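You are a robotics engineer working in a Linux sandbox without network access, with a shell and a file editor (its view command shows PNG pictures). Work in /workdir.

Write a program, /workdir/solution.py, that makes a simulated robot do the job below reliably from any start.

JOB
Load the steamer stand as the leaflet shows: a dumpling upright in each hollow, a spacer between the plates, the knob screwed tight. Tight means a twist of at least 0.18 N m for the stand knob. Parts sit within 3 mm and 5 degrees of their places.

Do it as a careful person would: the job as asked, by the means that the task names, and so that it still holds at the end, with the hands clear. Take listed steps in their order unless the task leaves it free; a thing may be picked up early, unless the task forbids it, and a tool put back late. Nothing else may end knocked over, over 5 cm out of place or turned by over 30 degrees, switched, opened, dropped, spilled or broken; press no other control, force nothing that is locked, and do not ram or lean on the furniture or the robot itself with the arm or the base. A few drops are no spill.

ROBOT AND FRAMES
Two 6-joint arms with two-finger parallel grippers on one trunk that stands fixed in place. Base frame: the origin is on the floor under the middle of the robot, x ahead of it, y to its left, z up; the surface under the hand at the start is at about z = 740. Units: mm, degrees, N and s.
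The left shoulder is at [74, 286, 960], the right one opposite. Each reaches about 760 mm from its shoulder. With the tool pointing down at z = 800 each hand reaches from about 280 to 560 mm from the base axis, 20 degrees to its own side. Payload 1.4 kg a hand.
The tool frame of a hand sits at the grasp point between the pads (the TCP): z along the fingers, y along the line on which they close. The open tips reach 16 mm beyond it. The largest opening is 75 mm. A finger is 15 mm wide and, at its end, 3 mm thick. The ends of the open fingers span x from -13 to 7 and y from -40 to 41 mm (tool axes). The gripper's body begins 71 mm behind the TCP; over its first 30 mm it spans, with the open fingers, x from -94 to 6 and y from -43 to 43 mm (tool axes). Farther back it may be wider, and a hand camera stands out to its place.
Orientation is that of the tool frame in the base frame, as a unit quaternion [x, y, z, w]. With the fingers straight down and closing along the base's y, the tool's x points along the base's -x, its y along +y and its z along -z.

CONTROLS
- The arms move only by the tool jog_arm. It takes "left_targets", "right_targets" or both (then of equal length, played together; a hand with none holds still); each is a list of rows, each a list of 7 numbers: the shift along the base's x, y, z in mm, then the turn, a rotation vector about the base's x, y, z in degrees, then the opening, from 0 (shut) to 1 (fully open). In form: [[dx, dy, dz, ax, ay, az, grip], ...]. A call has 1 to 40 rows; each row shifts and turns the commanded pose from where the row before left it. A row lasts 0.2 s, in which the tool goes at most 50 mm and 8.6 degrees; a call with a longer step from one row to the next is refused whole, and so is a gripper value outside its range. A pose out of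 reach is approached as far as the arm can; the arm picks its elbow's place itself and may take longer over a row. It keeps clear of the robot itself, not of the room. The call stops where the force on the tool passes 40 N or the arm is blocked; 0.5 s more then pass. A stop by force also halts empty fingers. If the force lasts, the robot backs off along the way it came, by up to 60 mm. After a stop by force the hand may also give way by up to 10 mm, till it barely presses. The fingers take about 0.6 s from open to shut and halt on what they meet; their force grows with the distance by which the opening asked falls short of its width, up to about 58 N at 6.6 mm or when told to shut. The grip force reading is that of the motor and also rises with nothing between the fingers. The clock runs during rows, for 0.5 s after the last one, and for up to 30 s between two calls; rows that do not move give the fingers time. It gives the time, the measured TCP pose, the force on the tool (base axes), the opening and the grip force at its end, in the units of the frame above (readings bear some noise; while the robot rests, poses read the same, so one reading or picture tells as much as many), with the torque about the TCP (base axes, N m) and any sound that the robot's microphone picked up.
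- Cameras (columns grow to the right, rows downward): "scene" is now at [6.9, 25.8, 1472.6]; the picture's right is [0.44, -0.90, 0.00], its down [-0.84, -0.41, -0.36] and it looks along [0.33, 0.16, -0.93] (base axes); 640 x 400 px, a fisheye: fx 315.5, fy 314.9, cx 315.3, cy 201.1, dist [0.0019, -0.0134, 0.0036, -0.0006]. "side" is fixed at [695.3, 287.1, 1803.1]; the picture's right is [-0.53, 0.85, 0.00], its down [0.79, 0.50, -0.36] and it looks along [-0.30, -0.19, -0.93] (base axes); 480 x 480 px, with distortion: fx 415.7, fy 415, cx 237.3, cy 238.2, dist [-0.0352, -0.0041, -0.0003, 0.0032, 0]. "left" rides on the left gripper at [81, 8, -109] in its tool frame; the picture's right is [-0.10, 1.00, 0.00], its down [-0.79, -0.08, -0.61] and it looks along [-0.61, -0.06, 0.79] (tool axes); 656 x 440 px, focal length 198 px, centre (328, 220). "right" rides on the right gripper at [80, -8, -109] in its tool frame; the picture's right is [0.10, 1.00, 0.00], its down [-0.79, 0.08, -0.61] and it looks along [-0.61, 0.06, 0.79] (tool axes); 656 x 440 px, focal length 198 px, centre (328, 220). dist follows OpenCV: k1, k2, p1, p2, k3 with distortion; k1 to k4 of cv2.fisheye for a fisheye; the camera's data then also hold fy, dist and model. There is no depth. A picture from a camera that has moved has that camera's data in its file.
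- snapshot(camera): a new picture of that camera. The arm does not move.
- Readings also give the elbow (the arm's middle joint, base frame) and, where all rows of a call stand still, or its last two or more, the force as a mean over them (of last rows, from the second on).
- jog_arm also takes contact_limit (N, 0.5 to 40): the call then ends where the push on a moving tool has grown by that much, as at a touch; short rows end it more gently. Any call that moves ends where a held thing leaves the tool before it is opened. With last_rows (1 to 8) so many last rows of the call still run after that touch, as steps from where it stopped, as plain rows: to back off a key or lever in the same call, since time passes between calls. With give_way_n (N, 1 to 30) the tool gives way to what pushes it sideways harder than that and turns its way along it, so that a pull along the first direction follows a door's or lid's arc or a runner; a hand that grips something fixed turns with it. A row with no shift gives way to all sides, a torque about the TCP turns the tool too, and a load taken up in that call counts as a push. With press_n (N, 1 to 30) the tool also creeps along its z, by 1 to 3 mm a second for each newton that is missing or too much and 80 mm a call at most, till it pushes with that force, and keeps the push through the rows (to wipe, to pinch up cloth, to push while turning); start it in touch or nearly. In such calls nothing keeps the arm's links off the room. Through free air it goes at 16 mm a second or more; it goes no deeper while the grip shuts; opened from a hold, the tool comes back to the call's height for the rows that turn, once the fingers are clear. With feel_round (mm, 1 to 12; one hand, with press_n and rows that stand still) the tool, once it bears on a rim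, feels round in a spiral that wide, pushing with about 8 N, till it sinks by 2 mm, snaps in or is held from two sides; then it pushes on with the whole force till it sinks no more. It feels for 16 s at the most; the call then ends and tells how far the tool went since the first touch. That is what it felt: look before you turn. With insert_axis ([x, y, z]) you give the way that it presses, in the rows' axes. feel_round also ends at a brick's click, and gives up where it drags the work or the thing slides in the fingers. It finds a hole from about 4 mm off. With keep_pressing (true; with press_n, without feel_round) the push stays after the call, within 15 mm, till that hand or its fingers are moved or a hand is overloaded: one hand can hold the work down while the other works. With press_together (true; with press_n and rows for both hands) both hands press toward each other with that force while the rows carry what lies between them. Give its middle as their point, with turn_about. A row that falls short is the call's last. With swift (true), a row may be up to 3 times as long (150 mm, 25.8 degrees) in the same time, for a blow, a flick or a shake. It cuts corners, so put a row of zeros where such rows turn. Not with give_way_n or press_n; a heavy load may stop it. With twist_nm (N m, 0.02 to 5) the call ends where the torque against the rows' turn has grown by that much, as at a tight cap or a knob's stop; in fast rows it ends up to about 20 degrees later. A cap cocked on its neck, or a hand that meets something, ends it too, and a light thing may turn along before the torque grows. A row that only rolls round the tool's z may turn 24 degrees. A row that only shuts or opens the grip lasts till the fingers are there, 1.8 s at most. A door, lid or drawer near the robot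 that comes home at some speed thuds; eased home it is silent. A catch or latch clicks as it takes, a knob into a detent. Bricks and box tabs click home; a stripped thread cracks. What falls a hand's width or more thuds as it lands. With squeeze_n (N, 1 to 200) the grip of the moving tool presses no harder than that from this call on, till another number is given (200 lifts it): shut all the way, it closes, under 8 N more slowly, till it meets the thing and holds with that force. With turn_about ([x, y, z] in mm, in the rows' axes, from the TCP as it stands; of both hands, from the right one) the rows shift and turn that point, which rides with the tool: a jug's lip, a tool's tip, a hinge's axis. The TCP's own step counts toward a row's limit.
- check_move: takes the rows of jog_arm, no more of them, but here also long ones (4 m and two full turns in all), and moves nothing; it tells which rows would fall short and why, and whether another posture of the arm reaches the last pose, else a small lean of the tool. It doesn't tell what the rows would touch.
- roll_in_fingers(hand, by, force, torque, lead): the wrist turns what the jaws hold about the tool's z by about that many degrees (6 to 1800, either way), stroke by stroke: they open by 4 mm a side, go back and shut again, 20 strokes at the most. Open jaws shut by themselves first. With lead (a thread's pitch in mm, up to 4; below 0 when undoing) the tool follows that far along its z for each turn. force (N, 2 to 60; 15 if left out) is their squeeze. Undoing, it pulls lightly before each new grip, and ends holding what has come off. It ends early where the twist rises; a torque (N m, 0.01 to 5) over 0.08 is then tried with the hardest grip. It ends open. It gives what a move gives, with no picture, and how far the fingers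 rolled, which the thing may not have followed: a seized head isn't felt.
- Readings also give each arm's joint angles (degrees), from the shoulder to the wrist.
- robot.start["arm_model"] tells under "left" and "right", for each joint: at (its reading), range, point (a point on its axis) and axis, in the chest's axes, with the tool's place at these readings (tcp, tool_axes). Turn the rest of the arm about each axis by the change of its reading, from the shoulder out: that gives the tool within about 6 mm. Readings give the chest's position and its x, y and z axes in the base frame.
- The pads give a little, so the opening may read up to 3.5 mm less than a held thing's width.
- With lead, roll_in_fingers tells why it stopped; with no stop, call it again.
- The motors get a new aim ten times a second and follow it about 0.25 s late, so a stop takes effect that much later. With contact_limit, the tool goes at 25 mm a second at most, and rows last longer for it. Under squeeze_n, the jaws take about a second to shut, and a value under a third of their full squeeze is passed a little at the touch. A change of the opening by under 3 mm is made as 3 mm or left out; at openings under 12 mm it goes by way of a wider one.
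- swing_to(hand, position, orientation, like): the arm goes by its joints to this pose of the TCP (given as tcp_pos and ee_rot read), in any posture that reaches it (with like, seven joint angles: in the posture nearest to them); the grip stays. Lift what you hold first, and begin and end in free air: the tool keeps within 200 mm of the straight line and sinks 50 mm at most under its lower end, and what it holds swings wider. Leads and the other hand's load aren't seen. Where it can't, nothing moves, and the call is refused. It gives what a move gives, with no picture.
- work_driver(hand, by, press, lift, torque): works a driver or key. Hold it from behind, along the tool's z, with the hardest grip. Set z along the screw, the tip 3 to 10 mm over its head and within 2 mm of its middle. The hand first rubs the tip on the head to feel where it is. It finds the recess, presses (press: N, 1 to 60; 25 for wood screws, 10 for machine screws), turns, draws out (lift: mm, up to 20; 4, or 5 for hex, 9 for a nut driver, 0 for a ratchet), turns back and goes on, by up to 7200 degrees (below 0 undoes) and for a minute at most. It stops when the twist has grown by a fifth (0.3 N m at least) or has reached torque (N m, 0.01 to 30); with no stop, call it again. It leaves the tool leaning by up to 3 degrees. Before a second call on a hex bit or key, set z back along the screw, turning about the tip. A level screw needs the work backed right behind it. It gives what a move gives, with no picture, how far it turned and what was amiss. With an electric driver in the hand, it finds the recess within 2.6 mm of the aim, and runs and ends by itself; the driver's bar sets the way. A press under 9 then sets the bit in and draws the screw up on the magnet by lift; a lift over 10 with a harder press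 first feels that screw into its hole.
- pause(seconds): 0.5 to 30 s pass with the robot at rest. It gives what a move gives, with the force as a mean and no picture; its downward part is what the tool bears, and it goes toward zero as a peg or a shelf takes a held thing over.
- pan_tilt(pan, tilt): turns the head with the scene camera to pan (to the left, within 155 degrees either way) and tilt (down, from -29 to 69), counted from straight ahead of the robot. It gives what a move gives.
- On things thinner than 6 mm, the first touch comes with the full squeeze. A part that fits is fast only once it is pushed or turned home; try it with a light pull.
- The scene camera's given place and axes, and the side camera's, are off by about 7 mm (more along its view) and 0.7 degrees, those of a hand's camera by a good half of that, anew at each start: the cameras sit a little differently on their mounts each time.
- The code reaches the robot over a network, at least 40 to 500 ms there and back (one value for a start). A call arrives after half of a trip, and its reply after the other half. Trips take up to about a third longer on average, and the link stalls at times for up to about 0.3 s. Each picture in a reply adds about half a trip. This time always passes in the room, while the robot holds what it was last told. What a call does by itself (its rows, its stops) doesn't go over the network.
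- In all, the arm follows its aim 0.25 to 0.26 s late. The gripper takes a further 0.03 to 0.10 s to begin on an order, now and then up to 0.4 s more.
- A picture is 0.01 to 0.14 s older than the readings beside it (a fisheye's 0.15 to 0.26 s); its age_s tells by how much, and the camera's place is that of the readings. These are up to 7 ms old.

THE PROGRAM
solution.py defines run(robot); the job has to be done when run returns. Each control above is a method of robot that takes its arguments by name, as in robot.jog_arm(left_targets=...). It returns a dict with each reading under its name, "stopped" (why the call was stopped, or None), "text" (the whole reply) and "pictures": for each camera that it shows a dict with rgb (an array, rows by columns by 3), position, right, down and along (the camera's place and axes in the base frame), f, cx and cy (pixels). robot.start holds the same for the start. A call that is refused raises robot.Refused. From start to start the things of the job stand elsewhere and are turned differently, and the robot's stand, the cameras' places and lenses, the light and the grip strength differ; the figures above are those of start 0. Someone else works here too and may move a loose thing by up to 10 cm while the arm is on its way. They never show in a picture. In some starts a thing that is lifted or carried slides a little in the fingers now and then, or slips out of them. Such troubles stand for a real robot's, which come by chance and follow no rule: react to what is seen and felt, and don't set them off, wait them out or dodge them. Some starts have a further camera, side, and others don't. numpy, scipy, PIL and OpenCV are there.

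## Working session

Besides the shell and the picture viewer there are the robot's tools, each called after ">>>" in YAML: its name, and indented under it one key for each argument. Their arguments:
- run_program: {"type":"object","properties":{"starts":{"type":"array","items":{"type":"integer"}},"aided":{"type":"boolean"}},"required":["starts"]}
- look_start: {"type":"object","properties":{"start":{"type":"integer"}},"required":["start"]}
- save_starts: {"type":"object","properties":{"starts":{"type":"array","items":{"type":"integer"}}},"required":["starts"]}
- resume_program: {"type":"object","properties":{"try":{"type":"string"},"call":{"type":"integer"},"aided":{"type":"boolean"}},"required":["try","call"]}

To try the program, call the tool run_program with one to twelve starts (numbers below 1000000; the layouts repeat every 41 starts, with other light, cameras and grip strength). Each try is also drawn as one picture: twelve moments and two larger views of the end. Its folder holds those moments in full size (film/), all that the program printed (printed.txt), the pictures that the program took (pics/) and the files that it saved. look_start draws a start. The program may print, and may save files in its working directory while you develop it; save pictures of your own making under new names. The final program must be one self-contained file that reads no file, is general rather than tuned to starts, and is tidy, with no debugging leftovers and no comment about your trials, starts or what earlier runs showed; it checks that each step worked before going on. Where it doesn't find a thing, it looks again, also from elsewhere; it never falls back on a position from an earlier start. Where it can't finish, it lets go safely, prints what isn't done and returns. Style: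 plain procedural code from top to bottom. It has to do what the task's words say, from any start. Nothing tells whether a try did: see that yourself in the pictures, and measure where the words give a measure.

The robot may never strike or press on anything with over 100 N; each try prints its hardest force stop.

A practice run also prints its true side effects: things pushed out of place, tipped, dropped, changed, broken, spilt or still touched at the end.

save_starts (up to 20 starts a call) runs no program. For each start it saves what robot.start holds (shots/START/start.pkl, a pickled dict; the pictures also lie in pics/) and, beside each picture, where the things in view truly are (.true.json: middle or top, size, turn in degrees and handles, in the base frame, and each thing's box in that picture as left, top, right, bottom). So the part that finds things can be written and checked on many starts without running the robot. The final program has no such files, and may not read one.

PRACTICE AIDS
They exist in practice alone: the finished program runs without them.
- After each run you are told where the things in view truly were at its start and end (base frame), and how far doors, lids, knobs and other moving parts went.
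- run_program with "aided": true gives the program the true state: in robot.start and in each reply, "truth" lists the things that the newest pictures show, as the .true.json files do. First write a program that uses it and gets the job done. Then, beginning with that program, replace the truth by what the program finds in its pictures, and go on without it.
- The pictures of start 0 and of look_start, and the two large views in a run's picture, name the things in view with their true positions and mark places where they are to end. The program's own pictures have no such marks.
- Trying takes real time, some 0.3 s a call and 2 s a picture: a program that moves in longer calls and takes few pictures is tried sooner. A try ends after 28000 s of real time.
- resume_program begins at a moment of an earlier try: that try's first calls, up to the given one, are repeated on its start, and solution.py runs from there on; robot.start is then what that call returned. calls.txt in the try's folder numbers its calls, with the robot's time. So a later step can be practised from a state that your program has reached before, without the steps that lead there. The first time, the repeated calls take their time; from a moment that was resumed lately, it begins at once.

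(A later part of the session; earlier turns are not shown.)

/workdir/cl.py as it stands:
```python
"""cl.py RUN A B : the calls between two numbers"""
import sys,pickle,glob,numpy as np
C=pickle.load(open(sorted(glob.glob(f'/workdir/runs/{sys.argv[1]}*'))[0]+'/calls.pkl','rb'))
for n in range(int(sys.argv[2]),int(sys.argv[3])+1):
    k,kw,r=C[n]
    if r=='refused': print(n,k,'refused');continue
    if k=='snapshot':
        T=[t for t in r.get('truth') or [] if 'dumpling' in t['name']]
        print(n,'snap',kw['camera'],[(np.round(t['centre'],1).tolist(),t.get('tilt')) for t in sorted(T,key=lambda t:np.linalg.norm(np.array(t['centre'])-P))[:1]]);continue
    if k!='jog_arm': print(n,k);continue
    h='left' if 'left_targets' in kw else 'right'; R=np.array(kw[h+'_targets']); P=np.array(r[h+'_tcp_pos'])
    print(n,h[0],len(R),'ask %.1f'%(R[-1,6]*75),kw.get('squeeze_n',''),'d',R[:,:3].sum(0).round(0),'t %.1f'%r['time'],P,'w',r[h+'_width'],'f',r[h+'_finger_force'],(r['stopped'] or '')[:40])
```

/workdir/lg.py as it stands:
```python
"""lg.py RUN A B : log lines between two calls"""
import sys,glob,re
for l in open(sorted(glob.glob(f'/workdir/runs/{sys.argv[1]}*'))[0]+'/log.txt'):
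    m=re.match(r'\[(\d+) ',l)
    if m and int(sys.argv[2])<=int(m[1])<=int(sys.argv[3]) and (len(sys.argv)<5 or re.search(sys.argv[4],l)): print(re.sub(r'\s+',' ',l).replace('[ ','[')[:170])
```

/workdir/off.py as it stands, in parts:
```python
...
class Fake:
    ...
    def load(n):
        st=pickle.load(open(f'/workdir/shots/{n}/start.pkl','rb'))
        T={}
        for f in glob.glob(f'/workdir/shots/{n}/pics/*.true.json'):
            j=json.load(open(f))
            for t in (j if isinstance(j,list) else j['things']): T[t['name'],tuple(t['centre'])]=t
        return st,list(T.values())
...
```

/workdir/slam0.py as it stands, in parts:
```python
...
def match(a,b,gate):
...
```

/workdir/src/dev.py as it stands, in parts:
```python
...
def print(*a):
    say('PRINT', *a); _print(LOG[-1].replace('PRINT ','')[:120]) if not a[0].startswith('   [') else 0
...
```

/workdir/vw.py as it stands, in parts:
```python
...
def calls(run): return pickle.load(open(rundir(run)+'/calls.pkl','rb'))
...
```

>>> run_program:
  starts: [10,16,4,5,11,12,51,57]
  aided: true

```text
start 10: the program ran to its end; ended at 1486 s after 717 calls; force stops 0; side effects: steam dumpling broken; picture: runs/032_start10/film.png
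truly, at the start (base frame, mm): steamer stand middle [456.0, 175.0, 824.0], turned -109.0 degrees; steamer plate middle [296.0, 365.0, 754.0], turned -90.0 degrees; rice dumpling middle [230.0, 17.0, 764.0], turned -91.0 degrees; rice dumpling middle [229.0, -51.0, 764.0], turned -54.0 degrees; rice dumpling middle [228.0, -119.0, 764.0], turned -17.0 degrees; rice dumpling middle [227.0, -187.0, 764.0], turned 20.0 degrees; brass spacer middle [465.0, 1.0, 752.0], turned -50.0 degrees; steamer plate middle [365.0, 614.0, 754.0], turned -69.0 degrees; rice dumpling middle [298.0, 16.0, 764.0], turned -54.0 degrees; rice dumpling middle [297.0, -52.0, 764.0], turned -17.0 degrees; rice dumpling middle [296.0, -120.0, 764.0], turned 20.0 degrees; rice dumpling middle [295.0, -188.0, 764.0], turned 57.0 degrees; brass spacer middle [612.0, -39.0, 752.0], turned -69.0 degrees; steamer plate middle [468.0, 465.0, 754.0], turned -50.0 degrees; rice dumpling middle [366.0, 15.0, 764.0], turned -17.0 degrees; rice dumpling middle [365.0, -53.0, 764.0], turned 20.0 degrees
truly, at the end (base frame, mm): steamer stand middle [456.0, 175.0, 824.0], turned -109.0 degrees; steamer plate middle [296.0, 365.0, 754.0], turned -90.0 degrees; rice dumpling middle [233.0, 19.0, 764.0], turned -95.0 degrees; rice dumpling middle [223.0, -56.0, 764.0], turned -62.0 degrees; rice dumpling middle [238.0, -142.0, 764.0], turned -15.0 degrees; rice dumpling middle [227.0, -187.0, 764.0], turned 20.0 degrees; brass spacer middle [465.0, 1.0, 752.0], turned -50.0 degrees; steamer plate middle [365.0, 614.0, 754.0], turned -69.0 degrees; rice dumpling middle [304.0, 22.0, 764.0], turned -55.0 degrees; rice dumpling middle [270.0, -83.0, 764.0], turned -21.0 degrees; rice dumpling middle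 [276.0, -133.0, 764.0], turned 24.0 degrees; rice dumpling middle [294.0, -188.0, 764.0], turned 57.0 degrees; brass spacer middle [612.0, -39.0, 752.0], turned -69.0 degrees; steamer plate middle [468.0, 465.0, 754.0], turned -50.0 degrees; rice dumpling middle [357.0, 26.0, 764.0], turned -24.0 degrees; rice dumpling middle [355.0, -56.0, 764.0], turned 20.0 degrees
real 760 cpu 37

start 16: the program ran to its end; ended at 2319 s after 1152 calls; force stops 0; side effects: steam dumpling broken; picture: runs/032_start16/film.png
truly, at the start (base frame, mm): steamer stand middle [528.0, 138.0, 824.0], turned -106.0 degrees; steamer plate middle [396.0, 315.0, 754.0], turned -90.0 degrees; rice dumpling middle [342.0, -45.0, 764.0], turned -89.0 degrees; rice dumpling middle [343.0, -113.0, 764.0], turned -52.0 degrees; rice dumpling middle [344.0, -181.0, 764.0], turned -15.0 degrees; rice dumpling middle [344.0, -249.0, 764.0], turned 22.0 degrees; brass spacer middle [659.0, -41.0, 752.0], turned -108.0 degrees; steamer plate middle [438.0, 572.0, 754.0], turned -52.0 degrees; rice dumpling middle [410.0, -45.0, 764.0], turned -52.0 degrees; rice dumpling middle [411.0, -113.0, 764.0], turned -15.0 degrees; rice dumpling middle [412.0, -181.0, 764.0], turned 22.0 degrees; rice dumpling middle [412.0, -249.0, 764.0], turned 59.0 degrees; brass spacer middle [572.0, -119.0, 752.0], turned -66.0 degrees; steamer plate middle [587.0, 385.0, 754.0], turned -50.0 degrees; rice dumpling middle [478.0, -44.0, 764.0], turned -15.0 degrees; rice dumpling middle [479.0, -112.0, 764.0], turned 22.0 degrees
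truly, at the end (base frame, mm): steamer stand middle [528.0, 138.0, 824.0], turned -106.0 degrees; steamer plate middle [396.0, 315.0, 754.0], turned -90.0 degrees; rice dumpling middle [345.0, -43.0, 764.0], turned -87.0 degrees; rice dumpling middle [337.0, -113.0, 764.0], turned -44.0 degrees; rice dumpling middle [325.0, -189.0, 764.0], turned -16.0 degrees; rice dumpling middle [342.0, -251.0, 764.0], turned 15.0 degrees; brass spacer middle [659.0, -41.0, 752.0], turned -108.0 degrees; steamer plate middle [438.0, 572.0, 754.0], turned -52.0 degrees; rice dumpling middle [407.0, -42.0, 764.0], turned -43.0 degrees; rice dumpling middle [405.0, -123.0, 764.0], turned -17.0 degrees; rice dumpling middle [421.0, -157.0, 764.0], turned 20.0 degrees; rice dumpling middle [411.0, -250.0, 764.0], turned 60.0 degrees; brass spacer middle [572.0, -119.0, 752.0], turned -66.0 degrees; steamer plate middle [587.0, 385.0, 754.0], turned -50.0 degrees; rice dumpling middle [466.0, -58.0, 764.0], turned -14.0 degrees; rice dumpling middle [488.0, -103.0, 764.0], turned 19.0 degrees
real 1246 cpu 47

start 4: the program ran to its end; ended at 1398 s after 687 calls; force stops 0; side effects: steam dumpling broken; picture: runs/032_start4/film.png
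truly, at the start (base frame, mm): steamer stand middle [373.0, 244.0, 824.0], turned -176.0 degrees; steamer plate middle [246.0, 415.0, 754.0], turned -90.0 degrees; rice dumpling middle [220.0, 64.0, 764.0], turned -96.0 degrees; rice dumpling middle [213.0, -4.0, 764.0], turned -59.0 degrees; rice dumpling middle [206.0, -71.0, 764.0], turned -22.0 degrees; rice dumpling middle [199.0, -139.0, 764.0], turned 15.0 degrees; brass spacer middle [539.0, 184.0, 752.0], turned -103.0 degrees; steamer plate middle [246.0, 615.0, 754.0], turned -70.0 degrees; rice dumpling middle [287.0, 57.0, 764.0], turned -59.0 degrees; rice dumpling middle [280.0, -11.0, 764.0], turned -22.0 degrees; rice dumpling middle [274.0, -78.0, 764.0], turned 15.0 degrees; rice dumpling middle [267.0, -146.0, 764.0], turned 52.0 degrees; brass spacer middle [475.0, 103.0, 752.0], turned 140.0 degrees; steamer plate middle [418.0, 515.0, 754.0], turned -50.0 degrees; rice dumpling middle [355.0, 50.0, 764.0], turned -22.0 degrees; rice dumpling middle [348.0, -17.0, 764.0], turned 15.0 degrees
truly, at the end (base frame, mm): steamer stand middle [373.0, 244.0, 824.0], turned -176.0 degrees; steamer plate middle [246.0, 415.0, 754.0], turned -90.0 degrees; rice dumpling middle [220.0, 64.0, 764.0], turned -96.0 degrees; rice dumpling middle [213.0, -4.0, 764.0], turned -59.0 degrees; rice dumpling middle [206.0, -71.0, 764.0], turned -22.0 degrees; rice dumpling middle [199.0, -139.0, 764.0], turned 15.0 degrees; brass spacer middle [539.0, 184.0, 752.0], turned -103.0 degrees; steamer plate middle [246.0, 615.0, 754.0], turned -70.0 degrees; rice dumpling middle [284.0, 64.0, 764.0], turned -60.0 degrees; rice dumpling middle [269.0, -39.0, 764.0], turned -24.0 degrees; rice dumpling middle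 [273.0, -82.0, 764.0], turned 13.0 degrees; rice dumpling middle [267.0, -146.0, 764.0], turned 59.0 degrees; brass spacer middle [475.0, 103.0, 752.0], turned 140.0 degrees; steamer plate middle [418.0, 515.0, 754.0], turned -50.0 degrees; rice dumpling middle [358.0, 48.0, 764.0], turned -33.0 degrees; rice dumpling middle [359.0, -13.0, 764.0], turned 9.0 degrees
real 731 cpu 37

start 5: the program ran to its end; ended at 2423 s after 1156 calls; force stops 0; side effects: steam dumpling broken; picture: runs/032_start5/film.png
truly, at the start (base frame, mm): steamer stand middle [493.0, 194.0, 824.0], turned -150.0 degrees; steamer plate middle [348.0, 396.0, 754.0], turned -93.0 degrees; rice dumpling middle [310.0, 48.0, 764.0], turned -92.0 degrees; rice dumpling middle [308.0, -20.0, 764.0], turned -55.0 degrees; rice dumpling middle [307.0, -88.0, 764.0], turned -18.0 degrees; rice dumpling middle [305.0, -156.0, 764.0], turned 19.0 degrees; brass spacer middle [629.0, 80.0, 752.0], turned 24.0 degrees; steamer plate middle [355.0, 610.0, 754.0], turned -67.0 degrees; rice dumpling middle [378.0, 46.0, 764.0], turned -55.0 degrees; rice dumpling middle [376.0, -22.0, 764.0], turned -18.0 degrees; rice dumpling middle [375.0, -90.0, 764.0], turned 19.0 degrees; rice dumpling middle [373.0, -158.0, 764.0], turned 56.0 degrees; brass spacer middle [556.0, 50.0, 752.0], turned 97.0 degrees; steamer plate middle [518.0, 515.0, 754.0], turned -50.0 degrees; rice dumpling middle [446.0, 44.0, 764.0], turned -18.0 degrees; rice dumpling middle [444.0, -24.0, 764.0], turned 19.0 degrees
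truly, at the end (base frame, mm): steamer stand middle [493.0, 194.0, 824.0], turned -150.0 degrees; steamer plate middle [348.0, 396.0, 754.0], turned -93.0 degrees; rice dumpling middle [312.0, 54.0, 764.0], turned -86.0 degrees; rice dumpling middle [296.0, -19.0, 764.0], turned -46.0 degrees; rice dumpling middle [299.0, -87.0, 764.0], turned -17.0 degrees; rice dumpling middle [299.0, -161.0, 764.0], turned 14.0 degrees; brass spacer middle [629.0, 80.0, 752.0], turned 24.0 degrees; steamer plate middle [355.0, 610.0, 754.0], turned -67.0 degrees; rice dumpling middle [383.0, 49.0, 764.0], turned -55.0 degrees; rice dumpling middle [392.0, -14.0, 764.0], turned -34.0 degrees; rice dumpling middle [368.0, -90.0, 764.0], turned 23.0 degrees; rice dumpling middle [366.0, -157.0, 764.0], turned 53.0 degrees; brass spacer middle [556.0, 50.0, 752.0], turned 97.0 degrees; steamer plate middle [518.0, 515.0, 754.0], turned -50.0 degrees; rice dumpling middle [447.0, 43.0, 764.0], turned -3.0 degrees; rice dumpling middle [434.0, -25.0, 764.0], turned 26.0 degrees
real 1237 cpu 48

start 11: the program ran to its end; ended at 2169 s after 1169 calls; force stops 0; side effects: none; picture: runs/032_start11/film.png
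truly, at the start (base frame, mm): steamer stand middle [538.0, 66.0, 824.0], turned -116.0 degrees; steamer plate middle [335.0, 180.0, 754.0], turned -93.0 degrees; rice dumpling middle [301.0, -147.0, 764.0], turned -91.0 degrees; rice dumpling middle [300.0, -215.0, 764.0], turned -54.0 degrees; rice dumpling middle [299.0, -283.0, 764.0], turned -17.0 degrees; rice dumpling middle [298.0, -351.0, 764.0], turned 20.0 degrees; brass spacer middle [518.0, -176.0, 752.0], turned -62.0 degrees; steamer plate middle [421.0, 477.0, 754.0], turned -76.0 degrees; rice dumpling middle [369.0, -148.0, 764.0], turned -54.0 degrees; rice dumpling middle [368.0, -216.0, 764.0], turned -17.0 degrees; rice dumpling middle [367.0, -284.0, 764.0], turned 20.0 degrees; rice dumpling middle [366.0, -352.0, 764.0], turned 57.0 degrees; brass spacer middle [582.0, -135.0, 752.0], turned 122.0 degrees; steamer plate middle [518.0, 315.0, 754.0], turned -50.0 degrees; rice dumpling middle [437.0, -149.0, 764.0], turned -17.0 degrees; rice dumpling middle [436.0, -217.0, 764.0], turned 20.0 degrees
truly, at the end (base frame, mm): steamer stand middle [538.0, 66.0, 824.0], turned -116.0 degrees; steamer plate middle [335.0, 180.0, 754.0], turned -93.0 degrees; rice dumpling middle [300.0, -145.0, 764.0], turned -86.0 degrees; rice dumpling middle [298.0, -212.0, 764.0], turned -52.0 degrees; rice dumpling middle [302.0, -281.0, 764.0], turned -11.0 degrees; rice dumpling middle [303.0, -354.0, 764.0], turned 26.0 degrees; brass spacer middle [518.0, -176.0, 752.0], turned -62.0 degrees; steamer plate middle [421.0, 477.0, 754.0], turned -76.0 degrees; rice dumpling middle [365.0, -138.0, 764.0], turned -52.0 degrees; rice dumpling middle [365.0, -205.0, 764.0], turned -16.0 degrees; rice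 dumpling middle [371.0, -279.0, 764.0], turned 26.0 degrees; rice dumpling middle [369.0, -346.0, 764.0], turned 54.0 degrees; brass spacer middle [582.0, -135.0, 752.0], turned 122.0 degrees; steamer plate middle [518.0, 315.0, 754.0], turned -50.0 degrees; rice dumpling middle [435.0, -148.0, 764.0], turned -16.0 degrees; rice dumpling middle [437.0, -214.0, 764.0], turned 17.0 degrees
real 1154 cpu 42

start 12: the program ran to its end; ended at 2349 s after 1157 calls; force stops 0; side effects: none; picture: runs/032_start12/film.png
truly, at the start (base frame, mm): steamer stand middle [487.0, 166.0, 824.0], turned -63.0 degrees; steamer plate middle [346.0, 365.0, 754.0], turned -90.0 degrees; rice dumpling middle [321.0, -25.0, 764.0], turned -95.0 degrees; rice dumpling middle [316.0, -93.0, 764.0], turned -58.0 degrees; rice dumpling middle [310.0, -161.0, 764.0], turned -21.0 degrees; rice dumpling middle [305.0, -229.0, 764.0], turned 16.0 degrees; brass spacer middle [634.0, 38.0, 752.0], turned -92.0 degrees; steamer plate middle [399.0, 606.0, 754.0], turned -65.0 degrees; rice dumpling middle [389.0, -31.0, 764.0], turned -58.0 degrees; rice dumpling middle [384.0, -99.0, 764.0], turned -21.0 degrees; rice dumpling middle [378.0, -166.0, 764.0], turned 16.0 degrees; rice dumpling middle [373.0, -234.0, 764.0], turned 53.0 degrees; brass spacer middle [563.0, -22.0, 752.0], turned -85.0 degrees; steamer plate middle [558.0, 405.0, 754.0], turned -52.0 degrees; rice dumpling middle [457.0, -36.0, 764.0], turned -21.0 degrees; rice dumpling middle [451.0, -104.0, 764.0], turned 16.0 degrees
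truly, at the end (base frame, mm): steamer stand middle [487.0, 166.0, 824.0], turned -63.0 degrees; steamer plate middle [346.0, 365.0, 754.0], turned -90.0 degrees; rice dumpling middle [321.0, -21.0, 764.0], turned -87.0 degrees; rice dumpling middle [309.0, -89.0, 764.0], turned -57.0 degrees; rice dumpling middle [310.0, -158.0, 764.0], turned -17.0 degrees; rice dumpling middle [304.0, -228.0, 764.0], turned 20.0 degrees; brass spacer middle [634.0, 38.0, 752.0], turned -92.0 degrees; steamer plate middle [399.0, 606.0, 754.0], turned -65.0 degrees; rice dumpling middle [385.0, -27.0, 764.0], turned -59.0 degrees; rice dumpling middle [380.0, -96.0, 764.0], turned -20.0 degrees; rice dumpling middle [380.0, -164.0, 764.0], turned 20.0 degrees; rice dumpling middle [373.0, -232.0, 764.0], turned 51.0 degrees; brass spacer middle [563.0, -22.0, 752.0], turned -85.0 degrees; steamer plate middle [558.0, 405.0, 754.0], turned -52.0 degrees; rice dumpling middle [459.0, -37.0, 764.0], turned -15.0 degrees; rice dumpling middle [447.0, -104.0, 764.0], turned 19.0 degrees
real 1193 cpu 40

start 51: the program ran to its end; ended at 2061 s after 1162 calls; force stops 0; side effects: none; picture: runs/032_start51/film.png
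truly, at the start (base frame, mm): steamer stand middle [456.0, 175.0, 824.0], turned -109.0 degrees; steamer plate middle [296.0, 365.0, 754.0], turned -90.0 degrees; rice dumpling middle [230.0, 17.0, 764.0], turned -91.0 degrees; rice dumpling middle [229.0, -51.0, 764.0], turned -54.0 degrees; rice dumpling middle [228.0, -119.0, 764.0], turned -17.0 degrees; rice dumpling middle [227.0, -187.0, 764.0], turned 20.0 degrees; brass spacer middle [465.0, 1.0, 752.0], turned -50.0 degrees; steamer plate middle [365.0, 614.0, 754.0], turned -69.0 degrees; rice dumpling middle [298.0, 16.0, 764.0], turned -54.0 degrees; rice dumpling middle [297.0, -52.0, 764.0], turned -17.0 degrees; rice dumpling middle [296.0, -120.0, 764.0], turned 20.0 degrees; rice dumpling middle [295.0, -188.0, 764.0], turned 57.0 degrees; brass spacer middle [612.0, -39.0, 752.0], turned -69.0 degrees; steamer plate middle [468.0, 465.0, 754.0], turned -50.0 degrees; rice dumpling middle [366.0, 15.0, 764.0], turned -17.0 degrees; rice dumpling middle [365.0, -53.0, 764.0], turned 20.0 degrees
truly, at the end (base frame, mm): steamer stand middle [456.0, 175.0, 824.0], turned -109.0 degrees; steamer plate middle [296.0, 365.0, 754.0], turned -90.0 degrees; rice dumpling middle [232.0, 21.0, 764.0], turned -93.0 degrees; rice dumpling middle [227.0, -50.0, 764.0], turned -53.0 degrees; rice dumpling middle [226.0, -115.0, 764.0], turned -17.0 degrees; rice dumpling middle [221.0, -183.0, 764.0], turned 24.0 degrees; brass spacer middle [465.0, 1.0, 752.0], turned -50.0 degrees; steamer plate middle [365.0, 614.0, 754.0], turned -69.0 degrees; rice dumpling middle [302.0, 16.0, 764.0], turned -55.0 degrees; rice dumpling middle [293.0, -50.0, 764.0], turned -18.0 degrees; rice dumpling middle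 [296.0, -115.0, 764.0], turned 21.0 degrees; brass spacer middle [612.0, -39.0, 752.0], turned -69.0 degrees; steamer plate middle [468.0, 465.0, 754.0], turned -50.0 degrees; rice dumpling middle [362.0, 15.0, 764.0], turned -22.0 degrees; rice dumpling middle [366.0, -48.0, 764.0], turned 20.0 degrees; rice dumpling middle [359.0, -121.0, 764.0], turned 56.0 degrees
real 1081 cpu 39

start 57: the program ran to its end; ended at 2145 s after 1154 calls; force stops 0; side effects: steam dumpling broken; picture: runs/032_start57/film.png
truly, at the start (base frame, mm): steamer stand middle [528.0, 138.0, 824.0], turned -106.0 degrees; steamer plate middle [396.0, 315.0, 754.0], turned -90.0 degrees; rice dumpling middle [342.0, -45.0, 764.0], turned -89.0 degrees; rice dumpling middle [343.0, -113.0, 764.0], turned -52.0 degrees; rice dumpling middle [344.0, -181.0, 764.0], turned -15.0 degrees; rice dumpling middle [344.0, -249.0, 764.0], turned 22.0 degrees; brass spacer middle [659.0, -41.0, 752.0], turned -108.0 degrees; steamer plate middle [438.0, 572.0, 754.0], turned -52.0 degrees; rice dumpling middle [410.0, -45.0, 764.0], turned -52.0 degrees; rice dumpling middle [411.0, -113.0, 764.0], turned -15.0 degrees; rice dumpling middle [412.0, -181.0, 764.0], turned 22.0 degrees; rice dumpling middle [412.0, -249.0, 764.0], turned 59.0 degrees; brass spacer middle [572.0, -119.0, 752.0], turned -66.0 degrees; steamer plate middle [587.0, 385.0, 754.0], turned -50.0 degrees; rice dumpling middle [478.0, -44.0, 764.0], turned -15.0 degrees; rice dumpling middle [479.0, -112.0, 764.0], turned 22.0 degrees
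truly, at the end (base frame, mm): steamer stand middle [528.0, 138.0, 824.0], turned -106.0 degrees; steamer plate middle [396.0, 315.0, 754.0], turned -90.0 degrees; rice dumpling middle [341.0, -39.0, 764.0], turned -88.0 degrees; rice dumpling middle [343.0, -107.0, 764.0], turned -51.0 degrees; rice dumpling middle [349.0, -178.0, 764.0], turned -16.0 degrees; rice dumpling middle [352.0, -243.0, 764.0], turned 26.0 degrees; brass spacer middle [659.0, -41.0, 752.0], turned -108.0 degrees; steamer plate middle [438.0, 572.0, 754.0], turned -52.0 degrees; rice dumpling middle [410.0, -44.0, 764.0], turned -50.0 degrees; rice dumpling middle [406.0, -107.0, 764.0], turned -9.0 degrees; rice dumpling middle [413.0, -180.0, 764.0], turned 20.0 degrees; rice dumpling middle [407.0, -246.0, 764.0], turned 70.0 degrees; brass spacer middle [572.0, -119.0, 752.0], turned -66.0 degrees; steamer plate middle [587.0, 385.0, 754.0], turned -50.0 degrees; rice dumpling middle [484.0, -55.0, 764.0], turned -14.0 degrees; rice dumpling middle [469.0, -120.0, 764.0], turned 17.0 degrees
real 1134 cpu 42
```

```bash
cd /workdir; for s in 10 16 4 5 11 12 51 57; do echo == $s; grep -h " G " runs/032_start$s/log.txt | sed 's/^\[\([0-9]*\) [0-9]*s\] G \(.\)/\2 @\1/; s/ tilt 0//g; s/  */ /g; s/\. / /g' | sort -s -k1,1 | grep -E ":|TROU" | cut -c1-260; grep -h " G " runs/032_start$s/log.txt | awk '{n[$4]+=$6} END{for(k in n) printf "%s:%d ",k,n[k]; print ""}'; done
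```

```text
== 10
C @59 24 0 w 0.0 0.0 TROUBLE the right hand keeps missing its aim
C @120 0 2 w 30.8 24.6 2:first24.6/3.1
C @237 0 3 w 30.8 0.0 3:first0.0/42.1empty
E @64 0 0 w 0.0 0.0 TROUBLE the dumpling is not where it was
E @149 0 1 w 28.1 25.1 1:first25.1/5.1
H @79 0 0 w 0.0 0.0 TROUBLE the right hand keeps missing its aim
H @192 0 3 w 31.3 0.0 3:first0.0/31.9empty
H @434 0 8 w 31.1 30.8 2:31.9/2.7>31.9/3.1>30.5/3.6 T [ 1.2 0.4 -0.3]
C:13 E:17 H:19 
== 16
C @330 0 8 w 31.3 30.6 6:32.0/3.0>!32.0/4.3>29.6/0.2 T [ 8.3 -0.5 -18.1]
C @612 0 8 w 31.6 30.9 7:30.9/4.4>!30.3/0.3>30.3/0.1 T [ 8.7 1.6 -18.7]
C @898 0 8 w 32.0 31.3 3:32.0/3.5>!32.6/0.5>31.6/4.6 T [ 8.7 4.4 -20.4]
C @1150 0 4 w 30.9 31.3 1:30.9/3.5>!31.3/0.0>31.3/0.0 T [ 9.1 2.8 -20.6]
E @145 0 8 w 28.6 27.9 0:first28.9/6.4!(31.6) | 0:28.9/6.4>32.0/0.0>32.0/0.2 T [ 8 1.1 -18.8] | 2:first27.9/4.8 | 3:first27.9/4.8 | 4:first27.9/4.7 | 7:first27.9/5.2
E @711 0 8 w 30.9 30.3 0:first30.6/3.5! | 7:first30.3/2.4!
H @805 0 8 w 30.9 32.0 1:30.9/4.4>29.6/5.8>29.6/6.0 T [-63.5 -1.8 -19.9]
C:28 E:32 H:32 
== 4
C @405 0 0 w 0.0 0.0 TROUBLE the left arm stopped short: out of reach
E @196 0 4 w 30.9 22.8 3:31.2/2.8>!30.9/0.0>30.9/0.1 T [ 0.3 -4.3 -20.8] | 4:first22.8/0.1
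H @397 0 0 w 0.0 0.0 0:first0.0/20.4empty
C:8 E:20 H:24 
== 5
C @137 0 8 w 31.8 31.1 6:31.8/2.7>!29.2/5.6>32.2/0.0 T [ 3 -5.1 -21.4]
C @709 0 8 w 31.8 30.0 2:31.8/3.9>31.8/3.6>!31.8/3.4 T [0.5 0.6 0.8] | 3:31.8/3.5>!32.2/0.0>32.2/0.1 T [ 1.4 3.5 -21 ] | 4:31.1/3.7>!28.9/0.0>28.9/0.0 T [ 3.5 3 -20.7]
H @1154 0 3 w 31.4 25.2 2:31.4/3.8>!28.9/0.1>28.9/0.1 T [ 8.7 -4.3 -19.9] | 3:first25.2/5.0
C:32 E:32 H:27 
== 11
E @427 0 8 w 31.4 30.4 5:30.6/4.3>30.6/4.2>!29.8/0.0 T [ -3.1 -2.9 -32.3]
H @235 0 8 w 31.2 29.6 6:32.0/3.0>32.0/2.6>!30.8/0.0 T [ 11 -4.1 -48.4]
C:32 E:32 H:32 
== 12
C:32 E:32 H:32 
== 51
C:32 E:32 H:32 
== 57
C @488 0 6 w 30.4 23.9 6:first23.9/0.0
C @1054 0 8 w 31.2 30.7 2:31.6/3.2>!32.2/0.1>32.2/0.1 T [ 4.3 6.8 -18.4] | 6:31.2/2.9>!30.0/2.3>31.6/0.0 T [ 4.8 -2.8 -17.5]
C:30 E:32 H:32 
```

```bash
cd /workdir; for a in "029_start10 120 130" "029_start10 354 364" "029_start16 164 174" "029_start16 290 299" "029_start12 439 449" "029_start10 164 169" "029_start11 439 444"; do python3 cl.py $a | cut -c1-135 | sed 's/  */ /g'; python3 lg.py $a "in hand" | cut -c1-110; echo; done
```

```text
120 l 5 ask 0.0 d [0. 0. 0.] t 279.2 [297.1 -48.7 769.9] w 31.1 f 4.0 
121 l 1 ask 0.0 d [0. 0. 0.] t 280.3 [297. -48.6 769.9] w 31.1 f 3.9 
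122 snap left [([296.0, -52.0, 764.0], 0)]
123 l 8 ask 0.0 d [ 9. -1. 62.] t 283.3 [299.9 -47. 816.9] w 31.1 f 4.4 
124 snap left [([297.0, -53.0, 810.0], 0)]
125 l 18 ask 0.0 d [ 34. 212. 4.] t 288.6 [336.4 159. 832.4] w 27.8 f 5.8 
126 snap left [([333.0, 155.0, 830.0], 1)]
127 l 6 ask 0.0 d [ -8. 2. -37.] t 291.6 [334.2 159.8 805.7] w 27.8 f 5.3 
128 l 6 ask 0.0 d [ 4. -4. -10.] t 293.6 [335.3 158.3 792.5] w 27.8 f 6.0 
129 l 1 ask 0.0 d [ 0. -2. 4.] t 294.6 [335.2 157.8 792.7] w 27.8 f 5.7 
130 l 1 ask 44.0 d [0. 0. 0.] t 295.8 [335.5 158.1 792.7] w 43.7 f 0.0 
[122 280s] in hand dumpling True [0.2 0.43] [0. 0. 0.] 31.1 3.9 T [0.2 -2.5 -0. ] tilt 0 
[124 283s] in hand dumpling True [-0.15 -0. ] [0. 0. 0.] 31.1 4.4 T [0.2 -3.2 -0.4] tilt 0 
[126 289s] in hand dumpling True [0.89 -0.38] [0. 0. 0.] 27.8 5.8 T [-0.5 -1.4 -0. ] tilt 1 

354 l 5 ask 0.0 d [0. 0. 0.] t 758.1 [232.3 -46.9 772.9] w 31.9 f 3.0 
355 l 1 ask 0.0 d [0. 0. 0.] t 759.1 [232.3 -46.9 772.9] w 31.9 f 3.1 
356 snap left [([229.0, -51.0, 764.0], 0)]
357 l 7 ask 0.0 d [ 8. -2. 59.] t 761.9 [234. -45.8 817.6] w 31.9 f 3.3 
358 snap left [([229.0, -51.0, 808.0], 0)]
359 l 13 ask 0.0 d [161. 190. 44.] t 766.3 [401.5 138.5 886.5] w 30.8 f 3.6 
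360 snap left [([400.0, 135.0, 881.0], 0)]
361 l 5 ask 0.0 d [ 5. -13. -22.] t 769.1 [403.9 133.7 860.6] w 30.8 f 3.7 
362 l 7 ask 0.0 d [-2. 4. 0.] t 771.4 [401.9 134.9 846.8] w 30.8 f 4.2 
363 l 5 ask 0.0 d [-3. 0. 1.] t 773.2 [401. 134.5 859.7] w 30.8 f 3.8 
364 l 7 ask 0.0 d [ 2. -2. -1.] t 775.4 [400.9 134. 845.8] w 30.8 f 4.0 
[356 759s] in hand dumpling True [-0. -0.08] [0. 0. 0.] 31.9 3.1 T [-0. -2.6 -0. ] tilt 0 
[358 762s] in hand dumpling True [-0.08 0.02] [0. 0. 0.] 31.9 3.3 T [-0.6 -3. -0.2] tilt 0 
[360 766s] in hand dumpling True [-0.85 -0.08] [0. 0. 0.] 30.8 3.6 T [1.2 -1. 0.4] tilt 0 

164 l 5 ask 0.0 d [0. 0. 0.] t 346.1 [331.6 -55.9 771.7] w 32.0 f 3.5 
165 l 1 ask 0.0 d [0. 0. 0.] t 347.1 [331.6 -55.9 771.7] w 32.0 f 3.0 
166 snap left [([342.0, -46.0, 764.0], 0)]
167 l 8 ask 0.0 d [ 7. -2. 62.] t 350.3 [333.9 -53.8 817.3] w 32.0 f 3.0 
168 snap left [([342.0, -46.0, 808.0], 0)]
169 l 29 ask 0.0 d [ 19. 207. 6.] t 359.3 [358.7 151.3 836. ] w 26.9 f 6.7 
170 snap left [([359.0, 156.0, 824.0], 1)]
171 l 6 ask 0.0 d [ -2. 1. -20.] t 362.5 [356.3 152.1 814.9] w 26.9 f 6.5 
172 l 6 ask 0.0 d [ 2. -1. -23.] t 364.5 [357.9 150. 801.5] w 26.9 f 6.9 
173 l 4 ask 0.0 d [-6. -3. 21.] t 366.1 [355.2 149.9 814.1] w 26.9 f 5.8 
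174 l 6 ask 0.0 d [ 4. 3. -23.] t 368.1 [356.4 149.7 799.6] w 26.9 f 6.1 
[166 347s] in hand dumpling True [0.51 0.46] [0. 0. 0.] 32.0 3.0 T [3.7 -0.8 0. ] tilt 0 
[168 350s] in hand dumpling True [-0.18 -0.12] [0. 0. 0.] 32.0 3.0 T [3. -0.9 -0.7] tilt 0 
[170 359s] in hand dumpling True [-5.78 -0.24] [0. 0. 0.] 26.9 6.7 T [2.1 1.6 -4.8] tilt 1 

290 l 5 ask 0.0 d [0. 0. 0.] t 602.0 [411.5 110. 845. ] w 31.6 f 4.1 
291 l 1 ask 0.0 d [0. 0. 0.] t 603.0 [411.5 110. 845. ] w 31.6 f 3.7 
292 snap left [([417.0, 115.0, 837.0], 0)]
293 l 8 ask 0.0 d [ 4. 1. 59.] t 606.9 [413.4 111.9 892.7] w 27.5 f 6.4 
294 snap left [([418.0, 115.0, 882.0], 0)]
295 l 3 ask 0.0 d [-9. -5. -7.] t 609.4 [409.9 110.4 891.3] w 27.5 f 7.1 
296 snap left [([415.0, 116.0, 881.0], 0)]
297 l 5 ask 0.0 d [ 8. 1. -43.] t 612.2 [411.1 107.1 859.7] w 27.5 f 7.1 
298 l 7 ask 0.0 d [-1. 6. 1.] t 614.5 [412. 110.7 848.9] w 27.5 f 7.0 
299 l 1 ask 0.0 d [-2. -2. -6.] t 615.5 [411.3 109.7 848. ] w 27.5 f 7.8 
[292 603s] in hand dumpling True [0.16 0.5 ] [0. 0. 0.] 31.6 3.7 T [3.4 0.1 -0. ] tilt 0 
[294 607s] in hand dumpling True [-1.01 -0.2 ] [0. 0. 0.] 27.5 6.4 T [2.5 0.1 -1.1] tilt 0 
[296 609s] in hand dumpling True [-1.14 -0.09] [0. 0. 0.] 27.5 7.1 T [2.4 0.2 -1.3] tilt 0 

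439 r 6 ask 50.0 d [ 3. 5. -12.] t 922.5 [ 439.5 -165. 775.1] w 49.9 f 0.1 
440 r 1 ask 50.0 d [ 4. -2. 7.] t 923.5 [ 439.5 -165.5 775.7] w 49.9 f 0.0 
441 r 5 ask 0.0 d [0. 0. 0.] t 926.9 [ 439.7 -165.3 775.8] w 26.6 f 17.7 
442 r 1 ask 0.0 d [0. 0. 0.] t 928.4 [ 439.7 -165.2 775.9] w 25.9 f 6.9 
443 r 1 ask 0.0 d [0. 0. 0.] t 929.4 [ 439.7 -165.1 775.9] w 25.9 f 7.5 
444 snap right [([373.0, -234.0, 764.0], 0)]
445 r 8 ask 0.0 d [ 5. -1. 57.] t 932.5 [ 439.3 -167.4 820. ] w 25.9 f 6.7 
446 snap right [([373.0, -234.0, 764.0], 0)]
447 r 17 ask 0.0 d [-72. 317. 104.] t 937.7 [375.2 149.3 950.7] w 25.9 f 7.0 
448 snap right [([384.0, 140.0, 837.0], 0)]
449 r 6 ask 0.0 d [ 1. -1. 6.] t 940.4 [375. 148.9 928.1] w 25.9 f 7.0 
[444 929s] in hand dumpling False [-4.13 0.02] [0. 0. 0.] 25.9 7.5 T [-68.3 -63. 0. ] tilt 0 
[446 932s] in hand dumpling True [-1.64 0.59] [0. 0. 0.] 25.9 6.7 T [-65.9 -62.3 -42.3] tilt 0 
[448 938s] in hand dumpling True [-2.75 0.47] [0. 0. 0.] 25.9 7.0 T [1.9 1.7 -97.4] tilt 0 

164 l 5 ask 0.0 d [0. 0. 0.] t 371.8 [366.7 14.9 767.1] w 31.9 f 4.2 
165 l 1 ask 0.0 d [0. 0. 0.] t 372.9 [366.6 15. 767.1] w 31.9 f 3.8 
166 snap left [([366.0, 15.0, 764.0], 0)]
167 l 8 ask 0.0 d [10. 0. 61.] t 377.0 [370.4 16.8 815.8] w 17.3 f 0.0 stopped in row 8 (left hand): the held t
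168 l 1 ask 0.0 d [ 2. -2. 1.] t 378.0 [370.1 16.4 815.4] w 0.0 f 1.3 
169 l 1 ask 36.0 d [0. 0. 0.] t 379.3 [370.5 15.7 816.1] w 35.9 f 0.1 
[166 373s] in hand dumpling True [-0.62 -0.03] [0. 0. 0.] 31.9 3.8 T [0.1 -1.7 -0. ] tilt 0 

439 r 5 ask 0.0 d [0. 0. 0.] t 858.9 [ 436.7 -358.5 768.1] w 31.2 f 3.4 
440 r 1 ask 0.0 d [0. 0. 0.] t 859.7 [ 436.7 -358.5 768.1] w 31.2 f 3.1 
441 snap right [([311.0, -67.0, 785.0], 0)]
442 r 8 ask 0.0 d [ 5. 0. 59.] t 863.1 [ 436.7 -357.4 815.6] w 19.8 f 0.1 stopped in row 8 (right hand): the held 
443 r 1 ask 0.0 d [2. 0. 2.] t 864.2 [ 437.1 -357.7 815.3] w 0.0 f 14.1 
444 r 1 ask 36.0 d [0. 0. 0.] t 865.4 [ 436.8 -357.5 815.7] w 36.0 f 0.2 
[441 860s] in hand dumpling True [0.5 -0.06] [0. 0. 0.] 31.2 3.1 T [-115.3 286.3 21. ] tilt 0 
```

```bash
cd /workdir; cat > sl.py <<'E'
"""true in-hand changes between successive looks, and calls that lasted too long"""
import sys,pickle,glob,re,numpy as np
for run in sorted(sum([glob.glob(f'/workdir/runs/{a}*') for a in sys.argv[1:]],[])):
    L=open(run+'/log.txt').read().split('\n'); last=None; out=[]; N={}
    for l in L:
        if re.match(r'\[\d+ \d+s\] grip ',l): last=None
        m=re.match(r'\[(\d+) \d+s\] in hand (\w+) (\w+) \[(.*?)\].* T \[(.*?)\] tilt (\d+)',l)
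        if not m: continue
        T=np.array(m[5].split(),float); d=np.array(m[4].split(),float)
        if abs(T).max()>25: continue
        if last is None: N[m[2]]=N.get(m[2],0)+1
        elif abs(T[2]-last[0])>2.2 or abs(int(m[6])-last[1])>3: out.append('%s@%s dz%.1f tilt%d>%s'%(m[2][:4],m[1],T[2]-last[0],last[1],m[6]))
        last=T[2],int(m[6])
    print(run[-11:],N.get('dumpling'),sum(N.values())-N.get('dumpling',0),out)
E
python3 sl.py 029 024 023 | cut -c1-300; python3 - <<'E'
import pickle,glob,numpy as np
for run in sorted(glob.glob('/workdir/runs/029*')):
    C=pickle.load(open(run+'/calls.pkl','rb')); F=[];prev=None; D=[]
    for n,(k,kw,r) in enumerate(C):
        if k=='jog_arm' and r!='refused':
            h='left' if 'left_targets' in kw else 'right'; R=np.array(kw[h+'_targets']); w,f=r[h+'_width'],r[h+'_finger_force']
            if R[-1,6]==0 and 26<w<34 and f<10:
                if prev and prev[0]==w: D.append(f-prev[1])
                prev=w,f; F.append(f+.85*w)
            else: prev=None
    print(run[-7:],'noise %.2f'%(np.std(D)/1.414),'level %.1f'%np.median(F))
E
```

```text
/023_start1 10 10 []
023_start24 3 1 []
/023_start4 3 1 ['plat@56 dz-2.7 tilt1>1', 'plat@58 dz3.9 tilt1>0']
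/024_start0 10 5 ['dump@414 dz0.3 tilt1>15']
024_start10 4 5 ['plat@123 dz-2.3 tilt0>1', 'spac@254 dz-0.4 tilt0>7', 'plat@294 dz-0.8 tilt0>4', 'plat@303 dz-5.3 tilt4>4']
024_start11 4 3 ['plat@192 dz-4.7 tilt0>1']
024_start14 12 5 ['dump@137 dz-3.8 tilt0>0', 'dump@357 dz2.8 tilt0>0', 'dump@398 dz3.2 tilt0>0']
/024_start2 10 6 ['dump@104 dz-3.2 tilt0>1', 'plat@380 dz-4.7 tilt0>0', 'plat@384 dz3.8 tilt0>0']
/024_start3 9 6 ['spac@363 dz-0.1 tilt0>5', 'dump@485 dz2.3 tilt0>1']
/024_start4 1 1 []
/024_start5 1 2 ['plat@73 dz0.4 tilt1>15', 'plat@75 dz0.3 tilt15>0', 'plat@77 dz0.2 tilt0>14', 'plat@84 dz0.3 tilt15>0', 'plat@120 dz0.9 tilt0>15', 'plat@122 dz0.3 tilt15>0']
/024_start6 10 5 []
/024_start7 6 3 []
/024_start8 10 5 ['plat@73 dz0.7 tilt0>15', 'plat@75 dz-0.3 tilt15>0']
/024_start9 11 6 ['spac@170 dz-2.4 tilt0>0', 'spac@320 dz-3.6 tilt1>0']
029_start10 12 5 ['spac@218 dz0.1 tilt0>6', 'spac@237 dz-0.2 tilt7>2']
029_start11 10 5 []
029_start12 13 5 []
029_start13 10 5 ['plat@77 dz-0.3 tilt0>15', 'plat@79 dz-0.4 tilt15>0']
029_start15 10 5 []
029_start16 13 5 ['plat@77 dz-0.2 tilt0>15', 'plat@79 dz0.4 tilt15>0', 'dump@170 dz-4.1 tilt0>1', 'dump@337 dz-3.3 tilt1>0', 'dump@513 dz0.7 tilt0>15']
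/029_start3 12 5 ['dump@497 dz1.1 tilt0>15']
/029_start4 13 5 ['spac@179 dz-1.2 tilt0>13', 'spac@190 dz-0.2 tilt14>1', 'dump@367 dz0.5 tilt125>44']
/029_start5 11 5 ['plat@77 dz-5.2 tilt0>1', 'plat@79 dz6.4 tilt1>0', 'spac@219 dz-3.1 tilt1>0', 'plat@395 dz0.0 tilt0>15', 'plat@397 dz-0.3 tilt15>0']
/029_start6 10 5 ['spac@205 dz-0.5 tilt1>6']
/029_start7 12 5 ['plat@227 dz0.4 tilt1>16', 'plat@229 dz-0.1 tilt16>0']
/029_start8 12 5 ['plat@79 dz1.1 tilt0>15', 'plat@81 dz-0.5 tilt15>1']
start10 noise 0.29 level 30.4
start11 noise 0.31 level 30.5
start12 noise 0.29 level 30.3
start13 noise 0.36 level 30.5
start15 noise 0.30 level 30.6
start16 noise 0.31 level 30.3
_start3 noise 0.32 level 30.5
_start4 noise 0.28 level 30.6
_start5 noise 0.32 level 30.5
_start6 noise 0.31 level 30.4
_start7 noise 0.26 level 30.3
_start8 noise 0.33 level 30.0
```

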